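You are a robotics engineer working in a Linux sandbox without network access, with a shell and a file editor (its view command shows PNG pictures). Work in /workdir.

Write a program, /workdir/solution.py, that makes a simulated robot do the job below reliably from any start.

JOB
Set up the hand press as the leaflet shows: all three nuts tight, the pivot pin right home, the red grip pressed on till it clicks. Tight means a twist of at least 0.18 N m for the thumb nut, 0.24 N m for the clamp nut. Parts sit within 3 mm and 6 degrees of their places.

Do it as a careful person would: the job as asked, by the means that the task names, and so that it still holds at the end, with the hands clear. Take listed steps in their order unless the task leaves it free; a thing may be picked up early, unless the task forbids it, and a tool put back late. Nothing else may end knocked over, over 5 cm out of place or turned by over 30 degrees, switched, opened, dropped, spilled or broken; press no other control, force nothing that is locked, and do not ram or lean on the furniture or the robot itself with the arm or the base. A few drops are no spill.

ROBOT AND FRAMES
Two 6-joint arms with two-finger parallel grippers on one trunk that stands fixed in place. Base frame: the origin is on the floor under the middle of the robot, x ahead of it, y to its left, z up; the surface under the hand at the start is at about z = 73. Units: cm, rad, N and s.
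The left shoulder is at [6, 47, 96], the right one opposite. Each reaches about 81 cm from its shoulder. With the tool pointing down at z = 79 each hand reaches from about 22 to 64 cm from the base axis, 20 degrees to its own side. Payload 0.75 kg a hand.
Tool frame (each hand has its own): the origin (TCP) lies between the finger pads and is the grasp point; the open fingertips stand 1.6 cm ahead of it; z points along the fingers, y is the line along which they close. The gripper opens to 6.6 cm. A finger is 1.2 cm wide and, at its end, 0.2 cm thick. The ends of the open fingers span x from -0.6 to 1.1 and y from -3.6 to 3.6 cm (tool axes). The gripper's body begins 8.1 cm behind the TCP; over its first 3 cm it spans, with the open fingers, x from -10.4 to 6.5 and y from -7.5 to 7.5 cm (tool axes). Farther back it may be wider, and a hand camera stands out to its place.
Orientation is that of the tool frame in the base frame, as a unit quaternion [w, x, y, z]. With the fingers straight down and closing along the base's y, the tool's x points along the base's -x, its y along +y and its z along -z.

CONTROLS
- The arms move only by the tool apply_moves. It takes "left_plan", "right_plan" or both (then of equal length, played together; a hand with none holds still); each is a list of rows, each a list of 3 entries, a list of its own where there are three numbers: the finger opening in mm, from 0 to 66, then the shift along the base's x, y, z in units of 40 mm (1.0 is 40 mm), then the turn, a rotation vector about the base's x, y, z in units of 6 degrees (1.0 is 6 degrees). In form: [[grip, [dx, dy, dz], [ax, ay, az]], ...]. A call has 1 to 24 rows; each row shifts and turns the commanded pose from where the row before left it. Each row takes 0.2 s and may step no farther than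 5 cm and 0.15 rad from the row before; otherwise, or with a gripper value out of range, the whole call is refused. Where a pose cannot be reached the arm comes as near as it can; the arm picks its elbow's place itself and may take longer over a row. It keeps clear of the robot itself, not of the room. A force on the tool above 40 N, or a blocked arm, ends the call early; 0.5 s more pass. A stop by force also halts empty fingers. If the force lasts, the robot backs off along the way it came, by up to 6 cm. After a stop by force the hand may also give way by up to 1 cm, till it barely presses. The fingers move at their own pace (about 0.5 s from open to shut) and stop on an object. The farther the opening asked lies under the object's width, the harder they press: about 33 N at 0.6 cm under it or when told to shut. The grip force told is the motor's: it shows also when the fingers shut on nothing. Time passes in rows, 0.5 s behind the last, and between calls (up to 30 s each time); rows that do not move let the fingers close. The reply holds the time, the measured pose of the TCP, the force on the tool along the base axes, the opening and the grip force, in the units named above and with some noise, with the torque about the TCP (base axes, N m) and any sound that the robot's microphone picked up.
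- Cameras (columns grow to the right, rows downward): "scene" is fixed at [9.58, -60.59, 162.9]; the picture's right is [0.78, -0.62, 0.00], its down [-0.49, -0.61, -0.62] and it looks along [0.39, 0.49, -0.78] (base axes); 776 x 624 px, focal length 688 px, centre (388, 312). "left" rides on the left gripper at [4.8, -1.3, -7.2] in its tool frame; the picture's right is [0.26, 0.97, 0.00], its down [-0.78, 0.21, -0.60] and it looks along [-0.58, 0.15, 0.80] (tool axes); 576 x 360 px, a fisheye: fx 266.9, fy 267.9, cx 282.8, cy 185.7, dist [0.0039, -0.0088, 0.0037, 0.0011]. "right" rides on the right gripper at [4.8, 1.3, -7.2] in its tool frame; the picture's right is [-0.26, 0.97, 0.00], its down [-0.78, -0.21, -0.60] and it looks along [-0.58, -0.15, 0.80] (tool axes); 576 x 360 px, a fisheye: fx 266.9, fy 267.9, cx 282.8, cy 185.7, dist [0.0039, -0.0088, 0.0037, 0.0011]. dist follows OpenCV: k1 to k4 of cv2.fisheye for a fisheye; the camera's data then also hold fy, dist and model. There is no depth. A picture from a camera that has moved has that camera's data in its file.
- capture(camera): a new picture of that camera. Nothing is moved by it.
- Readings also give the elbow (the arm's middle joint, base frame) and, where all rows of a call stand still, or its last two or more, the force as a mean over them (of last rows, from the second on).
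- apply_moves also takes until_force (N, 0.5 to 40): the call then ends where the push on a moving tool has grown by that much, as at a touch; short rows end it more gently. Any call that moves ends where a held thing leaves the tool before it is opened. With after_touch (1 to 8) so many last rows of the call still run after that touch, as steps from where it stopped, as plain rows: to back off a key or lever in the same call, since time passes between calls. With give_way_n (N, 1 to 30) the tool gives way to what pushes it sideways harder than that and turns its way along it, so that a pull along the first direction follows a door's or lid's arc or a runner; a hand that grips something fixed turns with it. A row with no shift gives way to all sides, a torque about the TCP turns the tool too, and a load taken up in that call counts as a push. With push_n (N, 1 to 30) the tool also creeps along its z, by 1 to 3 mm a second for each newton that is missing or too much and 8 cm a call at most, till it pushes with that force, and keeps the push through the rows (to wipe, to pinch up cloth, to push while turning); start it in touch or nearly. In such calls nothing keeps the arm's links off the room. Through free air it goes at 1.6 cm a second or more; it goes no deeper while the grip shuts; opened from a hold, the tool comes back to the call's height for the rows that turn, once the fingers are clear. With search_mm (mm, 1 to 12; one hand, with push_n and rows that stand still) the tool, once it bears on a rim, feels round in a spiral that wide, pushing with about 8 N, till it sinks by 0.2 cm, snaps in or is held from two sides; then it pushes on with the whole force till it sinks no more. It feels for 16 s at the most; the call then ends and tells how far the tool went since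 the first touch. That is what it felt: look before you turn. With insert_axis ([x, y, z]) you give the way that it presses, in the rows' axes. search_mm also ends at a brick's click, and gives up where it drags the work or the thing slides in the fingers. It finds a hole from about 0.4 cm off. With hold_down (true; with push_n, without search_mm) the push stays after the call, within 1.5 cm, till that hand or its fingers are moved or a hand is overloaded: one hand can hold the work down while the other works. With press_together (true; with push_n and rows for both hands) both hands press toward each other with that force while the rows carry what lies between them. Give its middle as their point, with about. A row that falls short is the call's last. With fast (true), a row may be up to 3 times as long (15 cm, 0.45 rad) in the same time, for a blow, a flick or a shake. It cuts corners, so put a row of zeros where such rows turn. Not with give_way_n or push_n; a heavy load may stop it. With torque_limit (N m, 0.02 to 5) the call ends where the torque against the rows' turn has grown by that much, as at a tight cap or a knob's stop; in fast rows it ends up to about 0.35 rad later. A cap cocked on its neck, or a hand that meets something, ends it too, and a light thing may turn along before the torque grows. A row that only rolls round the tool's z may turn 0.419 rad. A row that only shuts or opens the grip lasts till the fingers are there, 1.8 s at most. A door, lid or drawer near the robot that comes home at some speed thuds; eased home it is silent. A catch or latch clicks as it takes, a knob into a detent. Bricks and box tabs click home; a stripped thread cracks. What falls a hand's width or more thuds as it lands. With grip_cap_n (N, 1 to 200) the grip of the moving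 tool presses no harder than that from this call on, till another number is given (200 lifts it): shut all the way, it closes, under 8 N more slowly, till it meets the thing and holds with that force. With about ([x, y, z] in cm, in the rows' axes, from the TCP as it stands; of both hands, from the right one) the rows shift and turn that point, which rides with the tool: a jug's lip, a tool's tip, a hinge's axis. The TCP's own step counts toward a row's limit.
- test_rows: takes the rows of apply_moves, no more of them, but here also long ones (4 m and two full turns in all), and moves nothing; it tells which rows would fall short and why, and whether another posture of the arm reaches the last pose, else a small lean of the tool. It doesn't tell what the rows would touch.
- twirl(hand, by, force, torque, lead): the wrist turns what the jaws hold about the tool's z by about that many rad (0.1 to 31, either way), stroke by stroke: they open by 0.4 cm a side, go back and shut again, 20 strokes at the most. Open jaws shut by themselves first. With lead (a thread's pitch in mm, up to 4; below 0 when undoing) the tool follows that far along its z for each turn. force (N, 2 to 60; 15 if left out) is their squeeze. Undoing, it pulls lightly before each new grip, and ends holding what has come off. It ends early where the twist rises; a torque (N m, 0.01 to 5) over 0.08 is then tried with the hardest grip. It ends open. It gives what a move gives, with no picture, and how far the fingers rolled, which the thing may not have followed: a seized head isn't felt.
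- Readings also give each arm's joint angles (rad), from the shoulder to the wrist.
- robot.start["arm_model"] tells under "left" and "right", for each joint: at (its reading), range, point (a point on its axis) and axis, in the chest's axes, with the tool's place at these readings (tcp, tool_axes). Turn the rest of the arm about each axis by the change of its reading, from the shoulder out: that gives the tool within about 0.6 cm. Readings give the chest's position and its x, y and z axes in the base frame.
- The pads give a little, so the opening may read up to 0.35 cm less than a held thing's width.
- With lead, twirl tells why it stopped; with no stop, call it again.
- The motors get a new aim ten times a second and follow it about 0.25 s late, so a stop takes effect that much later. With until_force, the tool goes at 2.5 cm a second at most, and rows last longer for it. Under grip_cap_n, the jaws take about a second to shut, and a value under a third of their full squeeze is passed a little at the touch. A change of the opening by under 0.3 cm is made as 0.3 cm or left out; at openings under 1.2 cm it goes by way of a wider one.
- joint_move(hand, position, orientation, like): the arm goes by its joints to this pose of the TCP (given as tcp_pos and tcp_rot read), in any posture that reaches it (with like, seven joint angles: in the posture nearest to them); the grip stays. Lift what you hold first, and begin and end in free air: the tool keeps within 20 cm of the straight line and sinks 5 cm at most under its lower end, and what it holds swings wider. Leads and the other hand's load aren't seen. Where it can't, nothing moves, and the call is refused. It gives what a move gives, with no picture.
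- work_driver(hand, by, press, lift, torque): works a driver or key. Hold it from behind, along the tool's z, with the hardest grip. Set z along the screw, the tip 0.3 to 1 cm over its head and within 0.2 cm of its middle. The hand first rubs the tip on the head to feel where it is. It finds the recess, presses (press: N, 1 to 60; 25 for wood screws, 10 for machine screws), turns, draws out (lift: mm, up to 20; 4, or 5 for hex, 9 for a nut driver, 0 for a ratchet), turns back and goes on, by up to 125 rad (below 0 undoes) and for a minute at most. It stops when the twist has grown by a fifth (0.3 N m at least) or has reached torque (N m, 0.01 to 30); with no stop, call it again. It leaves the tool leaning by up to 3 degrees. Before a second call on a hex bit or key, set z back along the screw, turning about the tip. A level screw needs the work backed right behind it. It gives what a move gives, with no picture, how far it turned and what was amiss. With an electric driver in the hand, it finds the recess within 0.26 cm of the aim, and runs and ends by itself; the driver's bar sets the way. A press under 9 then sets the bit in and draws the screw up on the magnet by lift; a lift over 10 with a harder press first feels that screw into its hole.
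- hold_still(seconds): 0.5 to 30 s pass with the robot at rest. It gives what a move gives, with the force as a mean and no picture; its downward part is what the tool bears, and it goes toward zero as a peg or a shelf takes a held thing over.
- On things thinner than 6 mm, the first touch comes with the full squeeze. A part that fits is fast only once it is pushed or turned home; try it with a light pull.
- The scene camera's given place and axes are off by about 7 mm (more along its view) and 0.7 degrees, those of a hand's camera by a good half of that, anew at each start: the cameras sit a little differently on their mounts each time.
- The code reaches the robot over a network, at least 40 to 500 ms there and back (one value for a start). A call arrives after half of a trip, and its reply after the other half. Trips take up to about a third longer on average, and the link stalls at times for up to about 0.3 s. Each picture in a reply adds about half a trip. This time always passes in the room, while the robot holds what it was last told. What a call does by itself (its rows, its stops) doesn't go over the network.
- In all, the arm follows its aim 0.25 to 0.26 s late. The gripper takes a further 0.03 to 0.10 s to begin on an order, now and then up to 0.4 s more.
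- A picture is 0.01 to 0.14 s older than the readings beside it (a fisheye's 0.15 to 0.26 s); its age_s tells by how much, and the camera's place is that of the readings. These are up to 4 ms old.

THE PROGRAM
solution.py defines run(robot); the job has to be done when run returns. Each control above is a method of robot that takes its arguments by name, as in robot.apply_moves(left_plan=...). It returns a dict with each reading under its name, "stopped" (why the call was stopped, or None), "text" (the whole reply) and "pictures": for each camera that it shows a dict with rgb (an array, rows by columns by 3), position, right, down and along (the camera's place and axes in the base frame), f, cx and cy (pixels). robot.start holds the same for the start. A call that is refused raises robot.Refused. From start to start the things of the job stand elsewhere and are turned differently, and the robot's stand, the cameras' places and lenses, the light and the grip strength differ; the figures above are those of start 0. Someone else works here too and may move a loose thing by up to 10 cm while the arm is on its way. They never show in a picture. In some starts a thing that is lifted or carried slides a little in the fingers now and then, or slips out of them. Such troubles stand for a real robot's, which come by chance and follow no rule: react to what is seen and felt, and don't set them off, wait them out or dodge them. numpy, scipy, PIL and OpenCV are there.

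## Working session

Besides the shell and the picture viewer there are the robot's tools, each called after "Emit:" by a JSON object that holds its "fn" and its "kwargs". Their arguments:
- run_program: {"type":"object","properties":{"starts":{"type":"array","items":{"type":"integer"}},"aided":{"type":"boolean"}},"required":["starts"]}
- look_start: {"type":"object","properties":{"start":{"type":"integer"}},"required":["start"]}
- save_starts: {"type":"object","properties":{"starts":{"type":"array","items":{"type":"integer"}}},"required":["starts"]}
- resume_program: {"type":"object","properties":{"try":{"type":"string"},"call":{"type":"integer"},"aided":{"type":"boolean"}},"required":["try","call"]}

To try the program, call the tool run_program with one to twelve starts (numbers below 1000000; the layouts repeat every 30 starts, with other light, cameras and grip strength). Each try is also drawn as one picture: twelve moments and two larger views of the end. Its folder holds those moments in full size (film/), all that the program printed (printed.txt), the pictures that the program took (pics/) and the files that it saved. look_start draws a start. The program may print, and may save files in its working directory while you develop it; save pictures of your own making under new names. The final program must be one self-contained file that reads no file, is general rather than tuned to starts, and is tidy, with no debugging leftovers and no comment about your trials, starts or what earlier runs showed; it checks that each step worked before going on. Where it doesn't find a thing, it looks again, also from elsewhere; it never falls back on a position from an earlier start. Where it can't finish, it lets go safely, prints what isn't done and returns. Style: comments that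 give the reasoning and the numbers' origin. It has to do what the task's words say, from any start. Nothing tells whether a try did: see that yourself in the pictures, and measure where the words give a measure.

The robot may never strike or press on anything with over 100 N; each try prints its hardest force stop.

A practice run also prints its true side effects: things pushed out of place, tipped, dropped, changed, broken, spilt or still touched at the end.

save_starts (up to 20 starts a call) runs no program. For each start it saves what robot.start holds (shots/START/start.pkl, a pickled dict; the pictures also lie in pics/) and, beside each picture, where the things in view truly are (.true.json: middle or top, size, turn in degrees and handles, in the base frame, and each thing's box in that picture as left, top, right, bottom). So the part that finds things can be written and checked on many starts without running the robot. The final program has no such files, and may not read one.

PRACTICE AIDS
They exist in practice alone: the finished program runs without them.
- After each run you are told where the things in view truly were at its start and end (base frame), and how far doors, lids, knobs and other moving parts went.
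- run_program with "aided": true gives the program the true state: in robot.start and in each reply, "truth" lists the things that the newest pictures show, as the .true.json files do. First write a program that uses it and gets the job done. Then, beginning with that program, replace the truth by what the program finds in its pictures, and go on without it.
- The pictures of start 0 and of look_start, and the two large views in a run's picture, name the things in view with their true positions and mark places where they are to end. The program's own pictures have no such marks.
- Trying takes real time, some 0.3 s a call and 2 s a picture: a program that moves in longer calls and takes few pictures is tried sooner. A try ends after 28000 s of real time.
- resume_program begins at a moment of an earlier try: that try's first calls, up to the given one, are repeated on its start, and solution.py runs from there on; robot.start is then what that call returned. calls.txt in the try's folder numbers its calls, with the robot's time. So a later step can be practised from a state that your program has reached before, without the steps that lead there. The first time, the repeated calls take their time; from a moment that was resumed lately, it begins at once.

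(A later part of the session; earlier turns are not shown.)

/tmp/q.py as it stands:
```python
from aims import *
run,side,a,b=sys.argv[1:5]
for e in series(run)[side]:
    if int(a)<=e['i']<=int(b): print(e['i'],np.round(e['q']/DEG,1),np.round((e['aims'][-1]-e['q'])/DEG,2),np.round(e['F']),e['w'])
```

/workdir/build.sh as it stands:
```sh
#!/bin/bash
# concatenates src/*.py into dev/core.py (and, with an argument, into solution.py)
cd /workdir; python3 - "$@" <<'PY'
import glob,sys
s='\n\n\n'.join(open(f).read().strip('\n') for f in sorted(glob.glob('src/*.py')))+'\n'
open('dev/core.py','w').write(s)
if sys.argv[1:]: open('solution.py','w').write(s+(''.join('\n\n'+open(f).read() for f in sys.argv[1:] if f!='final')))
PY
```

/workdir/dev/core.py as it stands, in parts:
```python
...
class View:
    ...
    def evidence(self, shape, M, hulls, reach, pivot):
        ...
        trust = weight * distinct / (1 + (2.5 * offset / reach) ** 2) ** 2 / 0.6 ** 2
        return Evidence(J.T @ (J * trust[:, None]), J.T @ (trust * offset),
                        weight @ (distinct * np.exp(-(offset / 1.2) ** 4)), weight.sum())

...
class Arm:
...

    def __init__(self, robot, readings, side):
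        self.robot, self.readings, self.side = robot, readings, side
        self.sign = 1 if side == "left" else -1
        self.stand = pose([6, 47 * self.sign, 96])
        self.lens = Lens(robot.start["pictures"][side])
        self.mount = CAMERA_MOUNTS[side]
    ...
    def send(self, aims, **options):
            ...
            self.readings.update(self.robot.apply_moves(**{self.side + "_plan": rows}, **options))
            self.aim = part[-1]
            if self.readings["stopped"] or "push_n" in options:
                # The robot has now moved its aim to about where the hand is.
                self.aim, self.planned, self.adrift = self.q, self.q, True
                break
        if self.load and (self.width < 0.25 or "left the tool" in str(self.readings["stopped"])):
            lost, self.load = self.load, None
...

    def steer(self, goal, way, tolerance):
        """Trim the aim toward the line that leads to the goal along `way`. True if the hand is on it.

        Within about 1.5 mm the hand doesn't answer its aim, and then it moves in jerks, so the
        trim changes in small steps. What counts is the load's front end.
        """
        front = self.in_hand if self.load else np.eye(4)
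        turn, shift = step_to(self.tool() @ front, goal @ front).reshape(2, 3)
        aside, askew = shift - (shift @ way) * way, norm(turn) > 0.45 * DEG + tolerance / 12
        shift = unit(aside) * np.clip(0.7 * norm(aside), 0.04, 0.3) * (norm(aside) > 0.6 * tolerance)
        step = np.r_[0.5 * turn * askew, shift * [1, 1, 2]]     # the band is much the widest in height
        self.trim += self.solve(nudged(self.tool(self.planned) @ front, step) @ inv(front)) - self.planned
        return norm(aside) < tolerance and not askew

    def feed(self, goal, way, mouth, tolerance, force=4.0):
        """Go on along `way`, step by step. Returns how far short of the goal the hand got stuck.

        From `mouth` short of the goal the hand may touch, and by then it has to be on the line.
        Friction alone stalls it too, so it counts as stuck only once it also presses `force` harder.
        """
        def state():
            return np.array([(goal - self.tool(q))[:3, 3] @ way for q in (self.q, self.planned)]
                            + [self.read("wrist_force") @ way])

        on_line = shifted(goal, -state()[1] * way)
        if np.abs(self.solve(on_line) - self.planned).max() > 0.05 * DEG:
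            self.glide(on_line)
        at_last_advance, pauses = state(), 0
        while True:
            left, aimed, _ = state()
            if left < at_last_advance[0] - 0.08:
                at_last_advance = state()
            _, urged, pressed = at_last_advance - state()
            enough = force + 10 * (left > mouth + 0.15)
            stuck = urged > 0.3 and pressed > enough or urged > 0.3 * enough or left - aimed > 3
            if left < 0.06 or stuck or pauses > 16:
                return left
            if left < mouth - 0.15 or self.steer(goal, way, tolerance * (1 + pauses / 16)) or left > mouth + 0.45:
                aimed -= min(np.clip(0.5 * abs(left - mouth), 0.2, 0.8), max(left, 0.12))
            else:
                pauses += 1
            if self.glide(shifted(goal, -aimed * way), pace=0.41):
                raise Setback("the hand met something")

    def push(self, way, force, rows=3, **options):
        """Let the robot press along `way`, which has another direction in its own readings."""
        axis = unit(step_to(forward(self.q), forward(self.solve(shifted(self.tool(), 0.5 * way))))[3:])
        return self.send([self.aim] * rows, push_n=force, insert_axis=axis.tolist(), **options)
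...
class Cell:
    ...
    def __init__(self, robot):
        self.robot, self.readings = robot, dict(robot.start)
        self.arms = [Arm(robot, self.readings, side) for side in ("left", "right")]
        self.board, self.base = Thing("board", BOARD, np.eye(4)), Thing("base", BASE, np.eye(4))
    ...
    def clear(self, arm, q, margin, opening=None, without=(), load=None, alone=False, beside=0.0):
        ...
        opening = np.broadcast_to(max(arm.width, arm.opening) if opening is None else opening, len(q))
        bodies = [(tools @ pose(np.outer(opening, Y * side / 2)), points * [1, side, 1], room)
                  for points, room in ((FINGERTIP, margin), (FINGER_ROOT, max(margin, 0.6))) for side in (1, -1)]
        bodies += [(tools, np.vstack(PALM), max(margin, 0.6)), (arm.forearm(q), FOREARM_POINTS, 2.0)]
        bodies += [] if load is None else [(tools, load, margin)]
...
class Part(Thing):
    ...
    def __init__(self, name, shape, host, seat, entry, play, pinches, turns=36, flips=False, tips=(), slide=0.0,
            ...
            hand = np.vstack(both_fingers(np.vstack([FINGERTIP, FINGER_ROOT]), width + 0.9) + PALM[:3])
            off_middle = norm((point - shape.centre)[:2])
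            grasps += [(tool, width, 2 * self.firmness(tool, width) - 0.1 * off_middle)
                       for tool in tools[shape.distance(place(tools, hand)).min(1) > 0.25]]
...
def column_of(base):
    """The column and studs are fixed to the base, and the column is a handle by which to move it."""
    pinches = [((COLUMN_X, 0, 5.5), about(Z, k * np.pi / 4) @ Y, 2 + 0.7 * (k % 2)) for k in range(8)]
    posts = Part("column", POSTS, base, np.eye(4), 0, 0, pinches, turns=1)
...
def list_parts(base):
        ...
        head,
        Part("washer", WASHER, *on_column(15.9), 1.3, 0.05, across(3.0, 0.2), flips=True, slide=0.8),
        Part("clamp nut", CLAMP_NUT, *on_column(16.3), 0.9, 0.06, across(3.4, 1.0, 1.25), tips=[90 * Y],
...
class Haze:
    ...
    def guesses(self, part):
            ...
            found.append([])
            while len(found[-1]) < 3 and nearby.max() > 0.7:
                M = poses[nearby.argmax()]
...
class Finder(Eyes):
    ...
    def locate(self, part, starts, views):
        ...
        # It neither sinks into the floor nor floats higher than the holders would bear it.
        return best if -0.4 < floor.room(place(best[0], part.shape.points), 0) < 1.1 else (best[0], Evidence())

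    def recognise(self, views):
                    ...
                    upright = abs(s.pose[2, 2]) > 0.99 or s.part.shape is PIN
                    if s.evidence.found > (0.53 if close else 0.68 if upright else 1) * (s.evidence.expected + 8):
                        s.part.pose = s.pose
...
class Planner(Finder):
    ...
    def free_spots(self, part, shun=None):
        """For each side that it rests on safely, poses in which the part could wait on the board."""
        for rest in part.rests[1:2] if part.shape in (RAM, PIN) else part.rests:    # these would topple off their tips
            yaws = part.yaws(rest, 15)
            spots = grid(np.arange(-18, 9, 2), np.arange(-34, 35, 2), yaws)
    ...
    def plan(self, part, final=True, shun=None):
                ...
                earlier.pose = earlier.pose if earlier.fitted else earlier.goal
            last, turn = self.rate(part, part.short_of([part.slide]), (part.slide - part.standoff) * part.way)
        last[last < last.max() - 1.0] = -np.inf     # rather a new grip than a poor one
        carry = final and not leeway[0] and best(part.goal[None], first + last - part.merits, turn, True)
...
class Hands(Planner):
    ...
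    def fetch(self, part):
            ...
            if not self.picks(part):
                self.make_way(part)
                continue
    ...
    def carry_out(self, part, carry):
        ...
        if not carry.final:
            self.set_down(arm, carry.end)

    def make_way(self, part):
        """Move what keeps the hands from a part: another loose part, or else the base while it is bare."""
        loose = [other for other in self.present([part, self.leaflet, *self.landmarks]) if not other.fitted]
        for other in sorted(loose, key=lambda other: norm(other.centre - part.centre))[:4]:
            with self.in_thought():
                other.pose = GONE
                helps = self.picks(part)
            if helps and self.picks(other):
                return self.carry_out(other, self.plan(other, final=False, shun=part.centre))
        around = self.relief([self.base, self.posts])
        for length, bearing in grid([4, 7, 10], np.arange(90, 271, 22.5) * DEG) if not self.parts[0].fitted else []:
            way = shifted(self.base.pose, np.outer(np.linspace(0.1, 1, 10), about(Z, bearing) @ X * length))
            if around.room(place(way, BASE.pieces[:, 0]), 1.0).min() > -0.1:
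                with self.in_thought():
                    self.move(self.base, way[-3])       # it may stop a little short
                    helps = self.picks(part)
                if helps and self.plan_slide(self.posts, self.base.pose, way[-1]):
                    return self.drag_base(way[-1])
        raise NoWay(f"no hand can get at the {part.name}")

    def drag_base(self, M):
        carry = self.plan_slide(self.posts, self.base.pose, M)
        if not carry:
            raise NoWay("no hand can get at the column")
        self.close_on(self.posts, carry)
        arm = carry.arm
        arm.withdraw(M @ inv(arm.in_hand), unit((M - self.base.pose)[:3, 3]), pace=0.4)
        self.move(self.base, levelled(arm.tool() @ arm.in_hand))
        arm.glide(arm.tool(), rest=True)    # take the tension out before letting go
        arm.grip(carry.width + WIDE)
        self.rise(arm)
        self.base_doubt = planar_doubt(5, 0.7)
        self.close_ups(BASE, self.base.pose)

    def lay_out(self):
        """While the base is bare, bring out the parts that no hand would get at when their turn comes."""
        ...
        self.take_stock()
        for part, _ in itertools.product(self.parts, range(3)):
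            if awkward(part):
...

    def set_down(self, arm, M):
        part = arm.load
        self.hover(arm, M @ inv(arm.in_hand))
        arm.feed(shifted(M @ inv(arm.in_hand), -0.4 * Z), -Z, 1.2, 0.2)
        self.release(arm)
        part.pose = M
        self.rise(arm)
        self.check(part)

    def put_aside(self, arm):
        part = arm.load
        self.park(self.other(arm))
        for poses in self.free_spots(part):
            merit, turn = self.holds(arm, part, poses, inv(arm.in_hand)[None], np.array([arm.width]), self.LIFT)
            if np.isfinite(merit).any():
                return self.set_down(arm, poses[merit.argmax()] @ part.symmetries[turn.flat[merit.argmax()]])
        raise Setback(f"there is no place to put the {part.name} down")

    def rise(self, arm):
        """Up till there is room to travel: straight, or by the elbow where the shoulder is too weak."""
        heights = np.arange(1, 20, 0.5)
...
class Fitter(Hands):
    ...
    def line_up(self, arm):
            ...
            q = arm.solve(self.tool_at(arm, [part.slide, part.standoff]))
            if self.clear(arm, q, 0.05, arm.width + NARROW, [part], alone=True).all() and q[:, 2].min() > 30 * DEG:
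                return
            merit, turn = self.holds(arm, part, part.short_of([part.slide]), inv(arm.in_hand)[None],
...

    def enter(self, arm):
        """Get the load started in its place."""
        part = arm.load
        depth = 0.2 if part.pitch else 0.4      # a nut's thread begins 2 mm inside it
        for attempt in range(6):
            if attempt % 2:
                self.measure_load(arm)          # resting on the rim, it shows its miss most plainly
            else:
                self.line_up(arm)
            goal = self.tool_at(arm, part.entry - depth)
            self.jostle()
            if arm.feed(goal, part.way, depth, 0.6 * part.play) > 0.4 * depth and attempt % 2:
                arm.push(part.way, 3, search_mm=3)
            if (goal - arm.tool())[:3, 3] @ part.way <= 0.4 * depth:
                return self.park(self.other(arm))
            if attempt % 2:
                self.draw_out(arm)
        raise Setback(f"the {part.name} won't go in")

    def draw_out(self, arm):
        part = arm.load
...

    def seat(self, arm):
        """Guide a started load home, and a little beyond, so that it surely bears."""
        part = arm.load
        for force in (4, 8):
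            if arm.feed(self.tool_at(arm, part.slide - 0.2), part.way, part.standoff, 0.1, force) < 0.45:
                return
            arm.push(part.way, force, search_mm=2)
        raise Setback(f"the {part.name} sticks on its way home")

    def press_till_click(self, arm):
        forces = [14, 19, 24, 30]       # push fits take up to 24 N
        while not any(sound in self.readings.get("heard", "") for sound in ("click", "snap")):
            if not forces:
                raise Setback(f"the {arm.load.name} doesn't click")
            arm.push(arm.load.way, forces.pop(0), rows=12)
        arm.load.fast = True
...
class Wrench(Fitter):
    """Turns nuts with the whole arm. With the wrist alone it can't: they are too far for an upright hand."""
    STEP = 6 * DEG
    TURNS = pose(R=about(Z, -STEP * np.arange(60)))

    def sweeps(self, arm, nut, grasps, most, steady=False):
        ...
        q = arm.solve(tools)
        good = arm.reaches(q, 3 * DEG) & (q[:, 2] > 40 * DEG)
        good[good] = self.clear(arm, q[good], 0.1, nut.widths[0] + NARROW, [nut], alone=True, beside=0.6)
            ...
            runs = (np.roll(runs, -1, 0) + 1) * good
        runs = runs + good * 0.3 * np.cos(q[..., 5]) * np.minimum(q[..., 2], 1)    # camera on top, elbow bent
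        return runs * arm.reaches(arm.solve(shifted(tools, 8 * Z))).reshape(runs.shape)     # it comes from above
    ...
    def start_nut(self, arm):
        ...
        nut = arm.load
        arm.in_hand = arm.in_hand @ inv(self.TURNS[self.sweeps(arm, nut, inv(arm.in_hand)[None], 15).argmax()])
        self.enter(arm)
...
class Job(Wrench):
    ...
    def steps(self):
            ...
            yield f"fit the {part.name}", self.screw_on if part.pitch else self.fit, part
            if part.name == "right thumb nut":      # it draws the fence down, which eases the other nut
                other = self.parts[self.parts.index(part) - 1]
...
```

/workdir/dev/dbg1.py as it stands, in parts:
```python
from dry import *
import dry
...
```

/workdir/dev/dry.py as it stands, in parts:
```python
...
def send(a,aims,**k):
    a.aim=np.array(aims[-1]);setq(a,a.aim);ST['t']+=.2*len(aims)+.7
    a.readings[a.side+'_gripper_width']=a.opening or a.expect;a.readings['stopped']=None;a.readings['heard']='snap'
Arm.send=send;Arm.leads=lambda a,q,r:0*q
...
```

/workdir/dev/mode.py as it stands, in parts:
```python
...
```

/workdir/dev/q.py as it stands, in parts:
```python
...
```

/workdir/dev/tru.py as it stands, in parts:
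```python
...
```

```bash
cd /workdir; cp -r src bak/src_ctx10a; cat dev/ed.py; cat > /tmp/e1.py <<'E'
from ed import *
# --- arm
sub('f_arm','''    def __init__(self, robot, readings, side):
        self.robot, self.readings, self.side = robot, readings, side''','''    def __init__(self, cell, side):
        self.cell, self.robot, self.readings, self.side = cell, cell.robot, cell.readings, side''')
sub('f_arm','Lens(robot.start','Lens(self.robot.start')
sub('g_world','Arm(robot, self.readings, side)','Arm(self, side)')
sub('f_arm','''            self.aim = part[-1]
            if self.readings["stopped"] or "push_n" in options:
                # The robot has now moved its aim to about where the hand is.
                self.aim, self.planned, self.adrift = self.q, self.q, True
                break''','''            self.aim = part[-1]
            self.adrift |= "out of reach" in self.readings["text"]
            if self.readings["stopped"] or "push_n" in options:
                for arm in self.cell.arms:      # the robot has now moved its aims to about where the hands are
                    arm.aim, arm.planned, arm.rising, arm.adrift = arm.q, arm.q, np.full(6, 0.5), True
                break''')
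redef('f_arm','steer','''    def steer(self, goal, way, tolerance):
        """Trim the aim toward the line that leads to the goal along `way`. True if the hand is on it.

        Within about 1.5 mm the hand doesn't answer its aim, and then it moves in jerks, so the
        trim changes in small steps. What counts is the load's front end.
        """
        front = self.in_hand if self.load else np.eye(4)
        turn, shift = step_to(self.tool() @ front, goal @ front).reshape(2, 3)
        aside, askew = shift - (shift @ way) * way, norm(turn) > 0.45 * DEG + tolerance / 12
        shift = unit(aside) * np.clip(0.7 * norm(aside), 0.04, 0.3) * (norm(aside) > 0.6 * tolerance)
        step = np.r_[0.5 * turn * askew, shift * [1, 1, 1.4]]   # the band is much the widest in height
        self.trim += self.solve(nudged(self.tool(self.planned) @ front, step) @ inv(front)) - self.planned
        return norm(aside) < tolerance and not askew
''')
redef('f_arm','feed','''    def feed(self, goal, way, mouth, tolerance, force=4.0):
        """Go on along `way`, step by step. Returns how far short of the goal the hand got stuck.

        From `mouth` short of the goal the hand may touch, and by then it has to be on the line.
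        Friction alone stalls it too, so it counts as stuck only once it also presses `force` harder
        than when it last moved freely. Sinking freely, it reads 3.5 N, less the load.
        """
        def short(q):
            return (goal - self.tool(q))[:3, 3] @ way

        def resistance():
            return max(-self.read("wrist_force") @ way, (3.7 * self.laden - 3.5) * way[2])

        left, aimed = short(self.q), short(self.planned)
        on_line = shifted(goal, -aimed * way)
        if norm(step_to(self.tool(self.planned), on_line) * [12, 12, 12, 1, 1, 1]) > 0.4:
            self.glide(on_line)
        self.planned = self.solve(on_line)      # a move any smaller would only reverse the joints' friction
        free_aim, free_resistance, pauses = aimed, resistance(), 0
        while left > 0.06 and pauses < 24 and left - aimed < 3:
            urged, enough = free_aim - aimed, force + 10 * (left > mouth + 0.15)
            if urged > 0.3 and resistance() > free_resistance + enough or urged > 0.45 * enough:
                break
            step = min(np.clip(0.5 * abs(left - mouth), 0.2, 0.8), max(left, 0.12))
            if mouth - 0.15 < left and not self.steer(goal, way, tolerance * (1 + pauses / 20)) and left < mouth + 0.45:
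                step, pauses = 0, pauses + 1
            if self.glide(shifted(goal, (step - aimed) * way), pace=0.41):
                pauses += 12    # with the arm far out, friction alone may read as the robot's limit of 40 N
            before, left, aimed = left, short(self.q), short(self.planned)
            if before - left > max(0.08, 0.5 * step):
                free_aim, free_resistance = aimed, resistance()
        return left
''')
# --- world
sub('g_world','''        bodies = [(tools @ pose(np.outer(opening, Y * side / 2)), points * [1, side, 1], room)
                  for points, room in ((FINGERTIP, margin), (FINGER_ROOT, max(margin, 0.6))) for side in (1, -1)]
        bodies += [(tools, np.vstack(PALM), max(margin, 0.6)), (arm.forearm(q), FOREARM_POINTS, 2.0)]''','''        more = max(margin, 0.6) if margin else 0.2
        bodies = [(tools @ pose(np.outer(opening, Y * side / 2)), points * [1, side, 1], room)
                  for points, room in ((FINGERTIP, margin), (FINGER_ROOT, more)) for side in (1, -1)]
        bodies += [(tools, np.vstack(PALM), more), (arm.forearm(q), FOREARM_POINTS, min(more + 1.4, 2))]''')
# --- parts
sub('i_part','''            off_middle = norm((point - shape.centre)[:2])
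            grasps += [(tool, width, 2 * self.firmness(tool, width) - 0.1 * off_middle)''','''            off_middle = norm((point - shape.centre)[:2]) * (0.3 if shape is FENCE else 0.1)    # it must stay level
            grasps += [(tool, width, 2 * self.firmness(tool, width) - off_middle)''')
sub('i_part','''about(Z, k * np.pi / 4) @ Y, 2 + 0.7 * (k % 2)) for k in range(8)]''','''closing, 2.0) for closing in (X, Y, -X, -Y)]''')
sub('i_part','across(3.0, 0.2), flips','across(3.0, 0.2, 0.6, 0.7), flips')
# --- hands
redef('j_hands','make_way','''    def make_way(self, part):
        """Move what keeps the hands from a part: another loose part, or else the base while it is bare."""
        loose = [other for other in self.present([part, self.leaflet, *self.landmarks]) if not other.fitted]
        for other in sorted(loose, key=lambda other: norm(other.centre - part.centre))[:4]:
            with self.in_thought():
                other.pose = GONE
                helps = self.picks(part)
            if helps and self.picks(other):
                return self.carry_out(other, self.plan(other, final=False, shun=part.centre))
        for _, M, in_the_way in sorted(self.drags(part, loose), key=lambda drag: drag[0]):
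            if not in_the_way:
                return self.drag_base(M)
            with contextlib.suppress(NoWay):
                return self.carry_out(in_the_way[0], self.plan(in_the_way[0], final=False, shun=M[:3, 3]))
        part.lose()     # it may have been seen wrongly
        raise NoWay(f"no hand can get at the {part.name}")

    def drags(self, part, loose):
        """The poses of the base that would let a hand at the part, each with its cost and the parts in its way."""
        for length, bearing in grid([2.5, 5, 7.5, 10], np.arange(90, 271, 22.5) * DEG) if not self.parts[0].fitted else []:
            way = shifted(self.base.pose, np.outer(np.linspace(0.1, 1, 10), about(Z, bearing) @ X * length))
            swept = place(way, BASE.pieces[:, 0])
            in_the_way = [thing for thing in self.present([self.board, self.base, self.posts])
                          if thing.shape.distance(place(inv(thing.pose), swept.reshape(-1, 3))).min() < 1]
            if swept[..., 0].min() > BOARD_X[0] and len(in_the_way) < 3 and set(in_the_way) <= set(loose):
                with self.in_thought():
                    for thing in in_the_way:
                        thing.pose = GONE
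                    handle = self.plan_slide(self.posts, self.base.pose, way[-1])
                    self.move(self.base, way[-3])       # it may stop a little short
                    picks = handle and self.picks(part)
                if picks:
                    merit, _, (skew, _) = picks
                    yield len(in_the_way) + 2 * abs(skew) + 2 / np.isfinite(merit).sum() + length / 20, way[-1], in_the_way
''')
sub('j_hands','itertools.product(self.parts, range(3))','itertools.product(self.parts, range(6))')
sub('j_hands','''        for rest in part.rests[1:2] if part.shape in (RAM, PIN) else part.rests:    # these would topple off their tips
''','''        # The ram and the pin would topple off their tips, and the die may off its stem.
        for rest in part.rests[1:2] if part.shape in (RAM, PIN) else part.rests[1::-1] if part.shape is DIE else part.rests:
''')
redef('j_hands','set_down','''    def set_down(self, arm, M):
        part = arm.load
        self.hover(arm, M @ inv(arm.in_hand))
        arm.feed(shifted(M @ inv(arm.in_hand), -0.3 * Z), -Z, 1.1, 0.2, force=3)
        self.release(arm)
        part.pose = part.laid_flat(part.pose, 0)
        self.rise(arm)
        self.check(part)
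''')
redef('j_hands','put_aside','''    def put_aside(self, arm):
        """Set the load down in the grip that it has, or let it go as low as the hand gets."""
        part = arm.load
        self.park(self.other(arm))
        for height, poses in itertools.product((0, 0.5, 1, 2.2), self.free_spots(part)):
            poses = shifted(poses, height * Z)
            merit, turn = self.holds(arm, part, poses, inv(arm.in_hand)[None], np.array([arm.width]), self.LIFT, gape=0.5)
            if np.isfinite(merit).any():
                return self.set_down(arm, poses[merit.argmax()] @ part.symmetries[turn.flat[merit.argmax()]])
        raise Setback(f"there is no place to put the {part.name} down")
''')
# --- fitting
sub('k_fit','''            if self.clear(arm, q, 0.05, arm.width + NARROW, [part], alone=True).all() and q[:, 2].min() > 30 * DEG:
                return''','''            if self.clear(arm, q, 0, arm.width + NARROW, [part], alone=True).all() and q[:, 2].min() > 30 * DEG:
                return''')
sub('k_fit','(part.slide - part.standoff) * part.way)\n            if np.isinf','(part.slide - part.standoff) * part.way, gape=0.5)\n            if np.isinf')
redef('k_fit','enter','''    def enter(self, arm):
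        """Get the load started in its place."""
        part = arm.load
        depth = 0.2 if part.pitch else 0.4      # a nut's thread begins 2 mm inside it
        for _ in range(3):
            self.line_up(arm)
            for may_search in (part.shape is DIE, True):
                goal, held = self.tool_at(arm, part.entry - depth), arm.load_points()
                self.jostle()
                if arm.feed(goal, part.way, depth, 0.6 * part.play) > 0.4 * depth and may_search:
                    arm.push(part.way, 3, search_mm=3)
                gone_on = (goal - arm.tool())[:3, 3] @ part.way <= 0.4 * depth
                self.measure_load(arm)          # resting on the rim, it shows its miss most plainly
                if norm(arm.load_points() - held, axis=1).max() > 0.3:      # it gave way between the fingers
                    break
                if gone_on:
                    return self.park(self.other(arm))
            self.draw_out(arm)
        raise Setback(f"the {part.name} won't go in")
''')
redef('k_fit','seat','''    def seat(self, arm):
        """Guide a started load home, and a little beyond, so that it surely bears. A look will tell the rest."""
        part = arm.load
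        for force in (4, 8):
            goal = self.tool_at(arm, part.slide - 0.2)
            left = (goal - arm.tool())[:3, 3] @ part.way
            # It has found its way by now, so it keeps to the line that it is on.
            line = arm.tool(arm.planned)
            goal = shifted(line, (goal - line)[:3, 3] @ part.way * part.way)
            if left < 0.27 or arm.feed(goal, part.way, part.standoff, 0.1, force) < 0.45:
                return
            arm.push(part.way, force, search_mm=2)
        if (goal - arm.tool())[:3, 3] @ part.way > 0.6 * part.entry:
            raise Setback(f"the {part.name} sticks on its way home")
''')
# --- nuts
sub('l_nuts','''        runs = runs + good * 0.3 * np.cos(q[..., 5]) * np.minimum(q[..., 2], 1)    # camera on top, elbow bent''',
'''        runs = runs + good * (0.1 * np.cos(q[..., 5]) + np.minimum(q[..., 2], 1.1) - 0.9)   # camera on top, elbow bent''')
sub('l_nuts','inv(arm.in_hand)[None], 15).argmax()','inv(arm.in_hand)[None], 6).argmax()')
sub('e_vision','''        return Evidence(J.T @ (J * trust[:, None]), J.T @ (trust * offset),
                        weight @ (distinct * np.exp(-(offset / 1.2) ** 4)), weight.sum())''','''        found = distinct * np.exp(-(offset / 1.2) ** 4)
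        if shape is SPRING:     # the coils make its outline ragged; that the glitter ends there tells as much
            middle = self.pixels(place(M, shape.centre))
            inner, outer = [lookup(self.tint_map(shape.colour, 2), middle + k * (pixel - middle)) for k in (0.55, 1.3)]
            found += (1 - found) * 0.45 * np.maximum(inner - outer, 0)
        return Evidence(J.T @ (J * trust[:, None]), J.T @ (trust * offset), weight @ found, weight.sum())''')
E
PYTHONPATH=dev python3 /tmp/e1.py && ./build.sh
```

```text
import glob,re
def _find(text):
    F=[f for f in sorted(glob.glob('/workdir/src/*.py')) if text in open(f).read()]
    assert len(F)==1,(text[:60],F);s=open(F[0]).read();assert s.count(text)==1,('twice',text[:60]);return F[0],s
def sub(a,b):
    f,s=_find(a);open(f,'w').write(s.replace(a,b))
def redef(head,new):
    """replace the def/class whose first line starts with head (including its indent)"""
    f,s=_find('\n'+head);i=s.index('\n'+head)+1;ind=len(head)-len(head.lstrip())
    m=re.compile(r'\n+ {0,%d}\S'%ind).search(s,i);j=m.start() if m else len(s.rstrip('\n'))
    if not new.strip(): i=len(s[:i].rstrip('\n'))
    open(f,'w').write(s[:i]+new.strip('\n')+s[j:])Traceback (most recent call last):
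  File "/tmp/e1.py", line 3, in <module>
    sub('f_arm','''    def __init__(self, robot, readings, side):
    ~~~^^^^^^^^^^^^^^^^^^^^^^^^^^^^^^^^^^^^^^^^^^^^^^^^^^^^^^^^^^
            self.robot, self.readings, self.side = robot, readings, side''','''    def __init__(self, cell, side):
            ^^^^^^^^^^^^^^^^^^^^^^^^^^^^^^^^^^^^^^^^^^^^^^^^^^^^^^^^^^^^^^^^^^^^^^^^^^^^^^^^^^^^^^^^^^^^^^^^^^^^^^
            self.cell, self.robot, self.readings, self.side = cell, cell.robot, cell.readings, side''')
            ^^^^^^^^^^^^^^^^^^^^^^^^^^^^^^^^^^^^^^^^^^^^^^^^^^^^^^^^^^^^^^^^^^^^^^^^^^^^^^^^^^^^^^^^^^^
TypeError: sub() takes 2 positional arguments but 3 were given
```

```bash
cd /workdir; diff -rq src bak/src_ctx10a; python3 - <<'E'
s=open('/tmp/e1.py').read()
s=s.replace("from ed import *\n","import ed\nsub=lambda f,a,b:ed.sub(a,b)\nredef=lambda f,n,t:ed.redef('    def '+n+'(',t)\n",1)
open('/tmp/e1.py','w').write(s)
E
PYTHONPATH=dev python3 /tmp/e1.py && ./build.sh && sed -i "s/a.readings\['stopped'\]=None;/a.readings['stopped']=None;a.readings[a.side+'_wrist_force']=[0,0,0];/" dev/dry.py && echo ok
```

```text
ok
```

```bash
cd /workdir; ./py t_spr.py | tail -7; cat > dev/t_miss.py <<'E'
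from t_spr import *
run,ck,lay,a,b,name=sys.argv[1:7]
c,P,V=views('042_start'+run,int(ck),int(lay),int(a),int(b));p=P[name];M0=p.pose;p.pose=None
print(run,name,'later found at',None if M0 is None else (place(M0,p.shape.centre),M0[:3,2]))
haze=Haze(V,c.present([c.board]),c.floor)
for starts in haze.guesses(p)[:5]:
    M,e=c.locate(p,starts,V);print('  ',place(starts[0],p.shape.centre),[round(s[2,2],1) for s in starts],'->',place(M,p.shape.centre),M[:3,2],'%.2f of %.0f'%(e.found/(e.expected+8),e.expected))
E
ls runs/042_start{95,111,103,110}/ck* | sed 's/.*start//' | tr '\n' ' ' | cut -c1-1200; ./py t_miss.py 105 446 15 135 152 spring
```

```text
 [  0.     0.     0.     1.  ]] 0.6541177279954419
132 15 0.59 68
134 20 0.62 52
137 33 0.73 30
140 35 0.70 32
142 30 0.58 33
144 17 0.61 56
103/ck0.pkl 103/ck100.pkl 103/ck140.pkl 103/ck182.pkl 103/ck281.pkl 103/ck319.pkl 103/ck352.pkl 103/ck405.pkl 103/ck458.pkl 103/ck549.pkl 103/ck586.pkl 103/ck634.pkl 103/ck768.pkl 103/ck875.pkl 110/ck0.pkl 110/ck167.pkl 110/ck225.pkl 110/ck275.pkl 110/ck335.pkl 110/ck378.pkl 110/ck426.pkl 110/ck563.pkl 110/ck605.pkl 110/ck683.pkl 110/ck738.pkl 110/ck791.pkl 110/ck836.pkl 110/ck881.pkl 110/ck934.pkl 111/ck0.pkl 111/ck206.pkl 111/ck245.pkl 111/ck294.pkl 111/ck417.pkl 111/ck448.pkl 111/ck482.pkl 111/ck589.pkl 111/ck637.pkl 111/ck707.pkl 111/ck753.pkl 111/ck801.pkl 111/ck844.pkl 111/ck889.pkl 111/ck941.pkl 95/ck0.pkl 95/ck1026.pkl 95/ck134.pkl 95/ck190.pkl 95/ck354.pkl 95/ck454.pkl 95/ck487.pkl 95/ck546.pkl 95/ck642.pkl 95/ck680.pkl 95/ck730.pkl 95/ck811.pkl 95/ck865.pkl 95/ck918.pkl 95/ck95.pkl 95/ck970.pkl 
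105 spring later found at None
   [-15.73   7.6    1.1 ] [np.float64(1.0), np.float64(0.0), np.float64(0.0)] -> [-15.73   7.79   1.1 ] [ 0. -0.  1.] 0.54 of 156
   [ 4.27 -6.8   3.1 ] [np.float64(1.0), np.float64(0.0), np.float64(0.0)] -> [ 5.13 -6.94  3.06] [0.84 0.54 0.  ] 0.16 of 108
```

```bash
cd /workdir; cat > /tmp/e2.py <<'E'
from ed import *
sub('''        if shape is SPRING:     # the coils make its outline ragged; that the glitter ends there tells as much
            middle = self.pixels(place(M, shape.centre))
            inner, outer = [lookup(self.tint_map(shape.colour, 2), middle + k * (pixel - middle)) for k in (0.55, 1.3)]
            found += (1 - found) * 0.45 * np.maximum(inner - outer, 0)
        return Evidence(J.T @ (J * trust[:, None]), J.T @ (trust * offset), weight @ found, weight.sum())''',
'''        if shape is SPRING:     # its outline is ragged and much the same from all sides
            found += (1 - found) * 0.5 * self.coils(M)
        return Evidence(J.T @ (J * trust[:, None]), J.T @ (trust * offset), weight @ found, weight.sum())

    def coils(self, M):
        """From 0 to 1: how well glittering stripes run round the spring in this pose."""
        seen_from, (bearing, height) = inv(self.pose) @ M, grid(np.arange(0, 360, 15) * DEG, [0.5, 1.1, 1.7]).T
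        outward = about(Z, bearing) @ X @ seen_from[:3, :3].T
        points = place(seen_from, np.outer(height, Z)) + outward
        facing = dot(outward, unit(points)) < -0.35
        pixel, (nx, ny) = [a[facing].T for a in self.trace(points, 0.1 * np.cross(outward, seen_from[:3, 2]))[:2]]
        stripes = dot(lookup(self.edge_map(4), pixel.T), np.c_[nx * nx - ny * ny, 2 * nx * ny])
        return np.clip(stripes @ lookup(self.tint_map("glitter", 2), pixel.T) / (len(stripes) + 1), 0, 1)''')
sub('while len(found[-1]) < 3 and','while len(found[-1]) < 3 + 2 * (part.shape is SPRING) and')
E
PYTHONPATH=dev python3 /tmp/e2.py && ./build.sh; sed -i 's/\[round(s\[2,2\],1) for s in starts\]/len(starts)/' dev/t_miss.py; ./py t_spr.py | tail -7; ./py t_miss.py 105 446 15 135 152 spring; ./py t_miss.py 105 446 15 135 142 spring;./py t_miss.py 105 60 15 1 53 spring; grep -h 'survey\|recognise' runs/042_start{110,95,111,103}/log.txt | cut -c1-150 | head -24
```

```text
 [  0.     0.     0.     1.  ]] 0.5820278799526984
132 15 0.54 68
134 20 0.53 52
137 33 0.64 30
140 35 0.65 32
142 30 0.50 33
144 17 0.54 56
105 spring later found at None
   [-15.73   7.6    1.1 ] 4 -> [-15.59   7.74   1.06] [-0.48 -0.87 -0.  ] 0.54 of 119
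   [ 4.27 -6.8   3.1 ] 4 -> [ 4.92 -6.6   3.06] [0.97 0.24 0.  ] 0.11 of 87
105 spring later found at None
   [-15.73   7.6    1.06] 4 -> [-15.58   7.71   1.06] [-0.55 -0.84 -0.  ] 0.59 of 95
105 spring later found at (array([13.72, -1.53,  0.18]), array([-1.  ,  0.06,  0.03]))
   [13.87 -1.6   0.16] 4 -> [13.72 -1.58  0.16] [-1.    0.03 -0.  ] 0.57 of 77
   [-23.73  37.2    1.06] 4 -> [-23.03  37.52   0.16] [ 0.33  0.94 -0.  ] 0.12 of 68
   [-23.73  25.6    1.1 ] 4 -> [-23.48  25.34   0.16] [-0.91  0.42  0.  ] 0.14 of 89
   [-23.73  32.8    1.06] 4 -> [-23.73  32.63   0.16] [0.93 0.36 0.  ] 0.12 of 84
   [-23.73  19.6    1.1 ] 4 -> [-23.79  19.43   0.16] [ 1.    0.03 -0.  ] 0.17 of 82
70 survey 23 cpu 10
83 recognise 13 cpu 61 spring MISSING
98 survey 4 cpu 2
98 recognise 0 cpu 2 spring MISSING
162 survey 25 cpu 16
167 recognise 5 cpu 10 spring [14.4 -31.3 0.2] t90 T[0.1 -0.1 -0.1] t90
504 survey 3 cpu 2
509 recognise 5 cpu 11 head [-13.9 13.8 2.6] t79 T[0.0 -0.0 -0.0] t78|washer [-16.0 16.2 1.1] t0 T[0.0 -0.0 -0.0] t11
58 survey 19 cpu 9
79 recognise 21 cpu 81 clamp nut [-22.7 15.2 0.7] t9 T[0.1 -0.1 -0.0] t24|ram MISSING
90 survey 3 cpu 2
95 recognise 5 cpu 6 ram [1.6 -15.2 4.6] t0 T[0.0 0.0 0.0] t0
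689 survey 2 cpu 2
697 recognise 8 cpu 14 clamp nut [-22.7 15.2 0.8] t17 T[0.1 -0.0 -0.1] t23
757 survey 9 cpu 3
762 recognise 5 cpu 7 spring [-0.0 -11.8 1.1] t0 T[0.0 0.0 0.0] t0
68 survey 22 cpu 10
80 recognise 12 cpu 54 clamp nut [-22.9 23.3 0.6] t12 T[0.0 0.0 -0.0] t21|ram MISSING
93 survey 5 cpu 3
123 recognise 30 cpu 31 ram MISSING
201 survey 33 cpu 20
206 recognise 5 cpu 9 ram [3.8 -28.6 4.6] t0 T[0.0 -0.0 0.0] t0
64 survey 20 cpu 10
88 recognise 24 cpu 86 ram [16.2 -36.5 0.9] t70 T[-0.0 0.1 0.1] t71|pivot pin MISSING
```

```bash
cd /workdir; PYTHONPATH=dev python3 - <<'E'
from ed import *
sub('found += (1 - found) * 0.5 * self.coils(M)','found += (1 - found) * min(self.coils(M), 0.7)')
E
./build.sh; (./py t_miss.py 110 167 20 1 83 spring; ./py t_miss.py 95 95 5 1 58 ram;./py t_miss.py 95 95 5 1 58 spring) > /tmp/o1 & (./py t_miss.py 111 206 21 1 68 ram; ./py t_miss.py 103 100 13 1 64 'pivot pin'; ./py t_miss.py 110 167 20 1 70 spring) > /tmp/o2; wait; cat /tmp/o1 /tmp/o2
```

```text
110 spring later found at (array([ 14.42, -31.29,   0.16]), array([-1.  ,  0.01,  0.  ]))
   [ 14.67 -31.2    0.16] 4 -> [ 14.43 -31.37   0.16] [-1.    0.01 -0.  ] 0.63 of 101
   [21.07 -4.    0.16] 4 -> [21.21 -3.22  0.09] [-0.04  0.99 -0.1 ] 0.00 of 0
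   [ 19.47 -39.6    1.06] 4 -> [ 20.97 -40.18   0.26] [ 1.    0.05 -0.  ] 0.00 of 0
   [7.47 2.8  3.06] 4 -> [6.81 3.17 3.06] [0.26 0.97 0.  ] 0.11 of 78
95 ram later found at (array([  1.6 , -15.22,   4.57]), array([0., 0., 1.]))
   [  1.47 -15.2    4.58] 1 -> [  1.58 -15.2    4.57] [0. 0. 1.] 0.61 of 109
   [22.67 -8.    1.03] 2 -> [20.93 -8.62  1.03] [0.94 0.01 0.34] 0.00 of 0
   [17.87 -5.2   3.68] 1 -> [17.55 -6.69  4.1 ] [-0.01  0.34  0.94] 0.00 of 0
   [-25.73  13.6    4.58] 1 -> [-25.74  14.08   5.18] [-0.06 -0.17  0.98] 0.00 of 0
   [  2.67 -24.4    1.75] 2 -> [  2.68 -24.28   1.71] [0.99 0.08 0.07] 0.54 of 157
95 spring later found at (array([  8.29, -10.07,   1.1 ]), array([-0.,  0.,  1.]))
   [  8.27 -10.     1.06] 4 -> [  8.29 -10.08   1.1 ] [-0.  0.  1.] 0.83 of 112
   [ 13.87 -49.2    1.06] 4 -> [ 14.75 -49.1    0.36] [-1.   0.1  0. ] 0.00 of 0
   [ 13.87 -33.2    1.06] 4 -> [ 15.57 -33.55   1.26] [-0.99  0.15  0.  ] 0.00 of 0
   [ 16.27 -10.     1.1 ] 4 -> [ 16.91 -11.35   1.41] [ 0.94 -0.06  0.32] 0.00 of 0
   [ 13.47 -40.4    0.16] 4 -> [ 13.4  -40.41   0.26] [-0.92  0.39  0.  ] 0.32 of 101
111 ram later found at (array([  3.8 , -28.6 ,   4.57]), array([0., 0., 1.]))
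   [  3.87 -28.8    4.58] 1 -> [  3.76 -28.53   4.58] [0. 0. 1.] 0.49 of 130
   [ -3.33 -38.     5.38] 1 -> [ -2.83 -38.5    4.58] [0. 0. 1.] 0.23 of 112
   [23.47 -7.6   1.93] 2 -> [23.81 -8.27  1.13] [ 0.94 -0.02  0.34] 0.00 of 0
   [  2.67 -24.4    1.75] 2 -> [  2.83 -24.31   1.83] [-1.   -0.09 -0.01] 0.48 of 92
   [  0.67 -28.8    4.58] 1 -> [  3.76 -28.56   4.58] [0. 0. 1.] 0.58 of 131
103 pivot pin later found at (array([-15.98, -28.54,   1.61]), array([ 0., -1., -0.]))
   [-16.13 -28.8    1.59] 2 -> [-16.05 -28.67   1.7 ] [-0.04 -0.99  0.1 ] 0.00 of 0
   [  4.67 -33.2    3.55] 1 -> [  3.98 -32.98   2.75] [ 0. -0.  1.] 0.32 of 63
110 spring later found at (array([ 14.42, -31.29,   0.16]), array([-1.  ,  0.01,  0.  ]))
   [ 14.67 -31.2    0.16] 4 -> [ 14.47 -31.34   0.16] [-1.    0.05  0.  ] 0.58 of 97
   [21.07 -4.    0.16] 4 -> [21.05 -3.25 -0.01] [-0.05  0.99 -0.1 ] 0.00 of 0
   [ 18.27 -38.     0.16] 4 -> [ 18.99 -37.8    0.16] [ 1.   -0.07 -0.  ] 0.43 of 95
   [7.47 2.8  3.06] 4 -> [6.87 2.84 3.06] [ 0.47 -0.88  0.  ] 0.10 of 72
```

```bash
cd /workdir; PYTHONPATH=dev python3 - <<'E'
from ed import *
sub('part.shape.points), 0) < 1.1 else','part.shape.points), 0) < 1.35 else')
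sub('''                    if s.evidence.found > (0.53 if close else 0.68 if upright else 1) * (s.evidence.expected + 8):''',
'''                    needed = 0.57 - 0.02 * depth if close else 0.68 if upright else 1
                    if s.evidence.found > needed * (s.evidence.expected + 8):''')
sub('(q[:, 2] > 40 * DEG)','(q[:, 2] > self.ELBOW)')
sub('''    STEP = 6 * DEG
''','''    STEP = 6 * DEG
    ELBOW = 40 * DEG    # any straighter, its friction reads as nearly the 40 N at which the robot stops
''')
E
./build.sh; cat > dev/t_st.py <<'E'
from dry import *
seen={}
for s in range(30):
    c,P=world(s);k=tuple(c.o[:2].round(1))
    if k in seen: seen[k].append(s);continue
    seen[k]=[s];row=[]
    for name in ('left thumb nut','right thumb nut','clamp nut'):
        n=P[name]
        for p in c.parts[:c.parts.index(n)+1]: p.pose=p.goal
        for e in (40,44,48):
            c.ELBOW=e*DEG
            def f(*a):
                try: r=_bs(c,n,*a);return '%s%d'%(r[0].side[0],len(r[1])-1)
                except Setback: return '-'
            row.append(f(22)+'/'+f(8,True))
        row.append('|')
    print(np.array(k),*row,flush=True)
print({tuple(map(float,k)):v for k,v in seen.items()})
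E
sed -i 's/^from dry import \*/from dry import *\nfrom dry import _bs/' dev/t_st.py; ./py t_st.py
```

```text
[50.5 -7.5] l16/r8 l15/r8 l14/r8 | r22/r8 r22/r8 r22/r8 | r18/r8 r17/r8 r17/r8 |
[50.5  2.5] l22/l8 l22/l8 l22/l8 | r22/r8 r21/r8 r21/r8 | l14/l8 l14/l7 l12/l7 |
[45.5 -7.5] l21/l8 l20/l8 l19/l8 | r22/r8 r22/r8 r22/r8 | r22/r8 r22/r8 r22/r8 |
[55.5 -2.5] l16/l8 l15/l8 l14/l7 | r21/r8 r21/r8 r19/r8 | r9/r6 r7/r5 r7/r5 |
[45.5 -2.5] l22/r8 l22/r8 l22/l8 | r22/r8 r22/r8 r22/r8 | r19/r8 r18/r8 r17/r8 |
[55.5  2.5] l21/l8 l21/l8 l19/l8 | r16/r8 r15/r7 r14/r7 | l9/l6 l7/l5 l7/l5 |
[45.5  2.5] l22/l8 l22/l8 l22/l8 | r22/r8 r22/r8 r22/r8 | l19/l8 l18/l8 l17/l8 |
[50.5 -2.5] l22/l8 l22/l8 l21/l8 | r22/r8 r22/r8 r22/r8 | r15/r8 r14/r7 r14/r7 |
{(50.5, -7.5): [0, 8, 27, 29], (50.5, 2.5): [1, 4, 5, 9, 10, 11, 13, 14, 17, 18, 19, 24, 25, 28], (45.5, -7.5): [2], (55.5, -2.5): [3, 6, 16, 22], (45.5, -2.5): [7, 23], (55.5, 2.5): [12, 26], (45.5, 2.5): [15], (50.5, -2.5): [20, 21]}
```

```bash
cd /workdir; sed -i 's/ELBOW = 40 \* DEG /ELBOW = 47 * DEG /' src/l_nuts.py; ./build.sh; cat dry; sed -i "s/a.readings\['stopped'\]=None;/a.readings['stopped']=None;a.readings['text']='';/" dev/dry.py; time ./dry 15 25 1 5 22 12 8 7 | cut -c1-420
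```

```text
#!/bin/bash
cd /workdir; printf '%s\n' "$@" | timeout 575 xargs -P2 -n3 ./py dry.py 2>&1
5 t1399 cpu92 column  ram:r 26s|spacer lL 21s|l22|l8|r19|r8|l8|head lL 13s|l14|l8
22 t1358 cpu74 column  13s|die lL 6s|spacer lR 22s|l14|l7|r19|r8|l7|r7|r5
15 t1313 cpu177 column  drag[-0.  5.] spring:r(-24,2.2) drag[0. 0.] 126s|l22|l8|r22|r8|l8|l17|l8
12 t1345 cpu59 column  16s|spacer rL 9s|l19|l8|r14|r7|l8|head lL 8s|l7|l5
8 t1386 cpu107 column  drag[ -0. -10.] spacer:r drag[0. 0.] 61s|l15|r8|r22|r8|r8|head lR 9s|r17|r8
25 t1507 cpu192 column  fence:l drag[-7. -3.] spring:l drag[0. 0.] 144s|spacer lL 16s|l22|l8|r20|r8|l8|l14|l7
7 t1247 cpu68 column  18s|fence r(24,2.2)R 6s|l22|l8|r22|r8|l8|r17|r8
1 t1284 cpu49 column  13s|fence L(0,0.5) 1s|l22|l8|r21|r8|l8|head lL 8s|l13|l7
real	7m8.672s
user	13m55.693s
sys	0m5.450s
```

```bash
cd /workdir; printf 'WALL=100;Job.TRIES=5\ndef choose(c,S): return S\n' > dev/mode.py; ./dbg && ./py lint.py | tail -n +5; df -h /workdir | tail -1; du -sh runs
```

```text
undefined choose 2420
/dev/vda        252G  4.5G   77G   6% /
2.9G	runs
```

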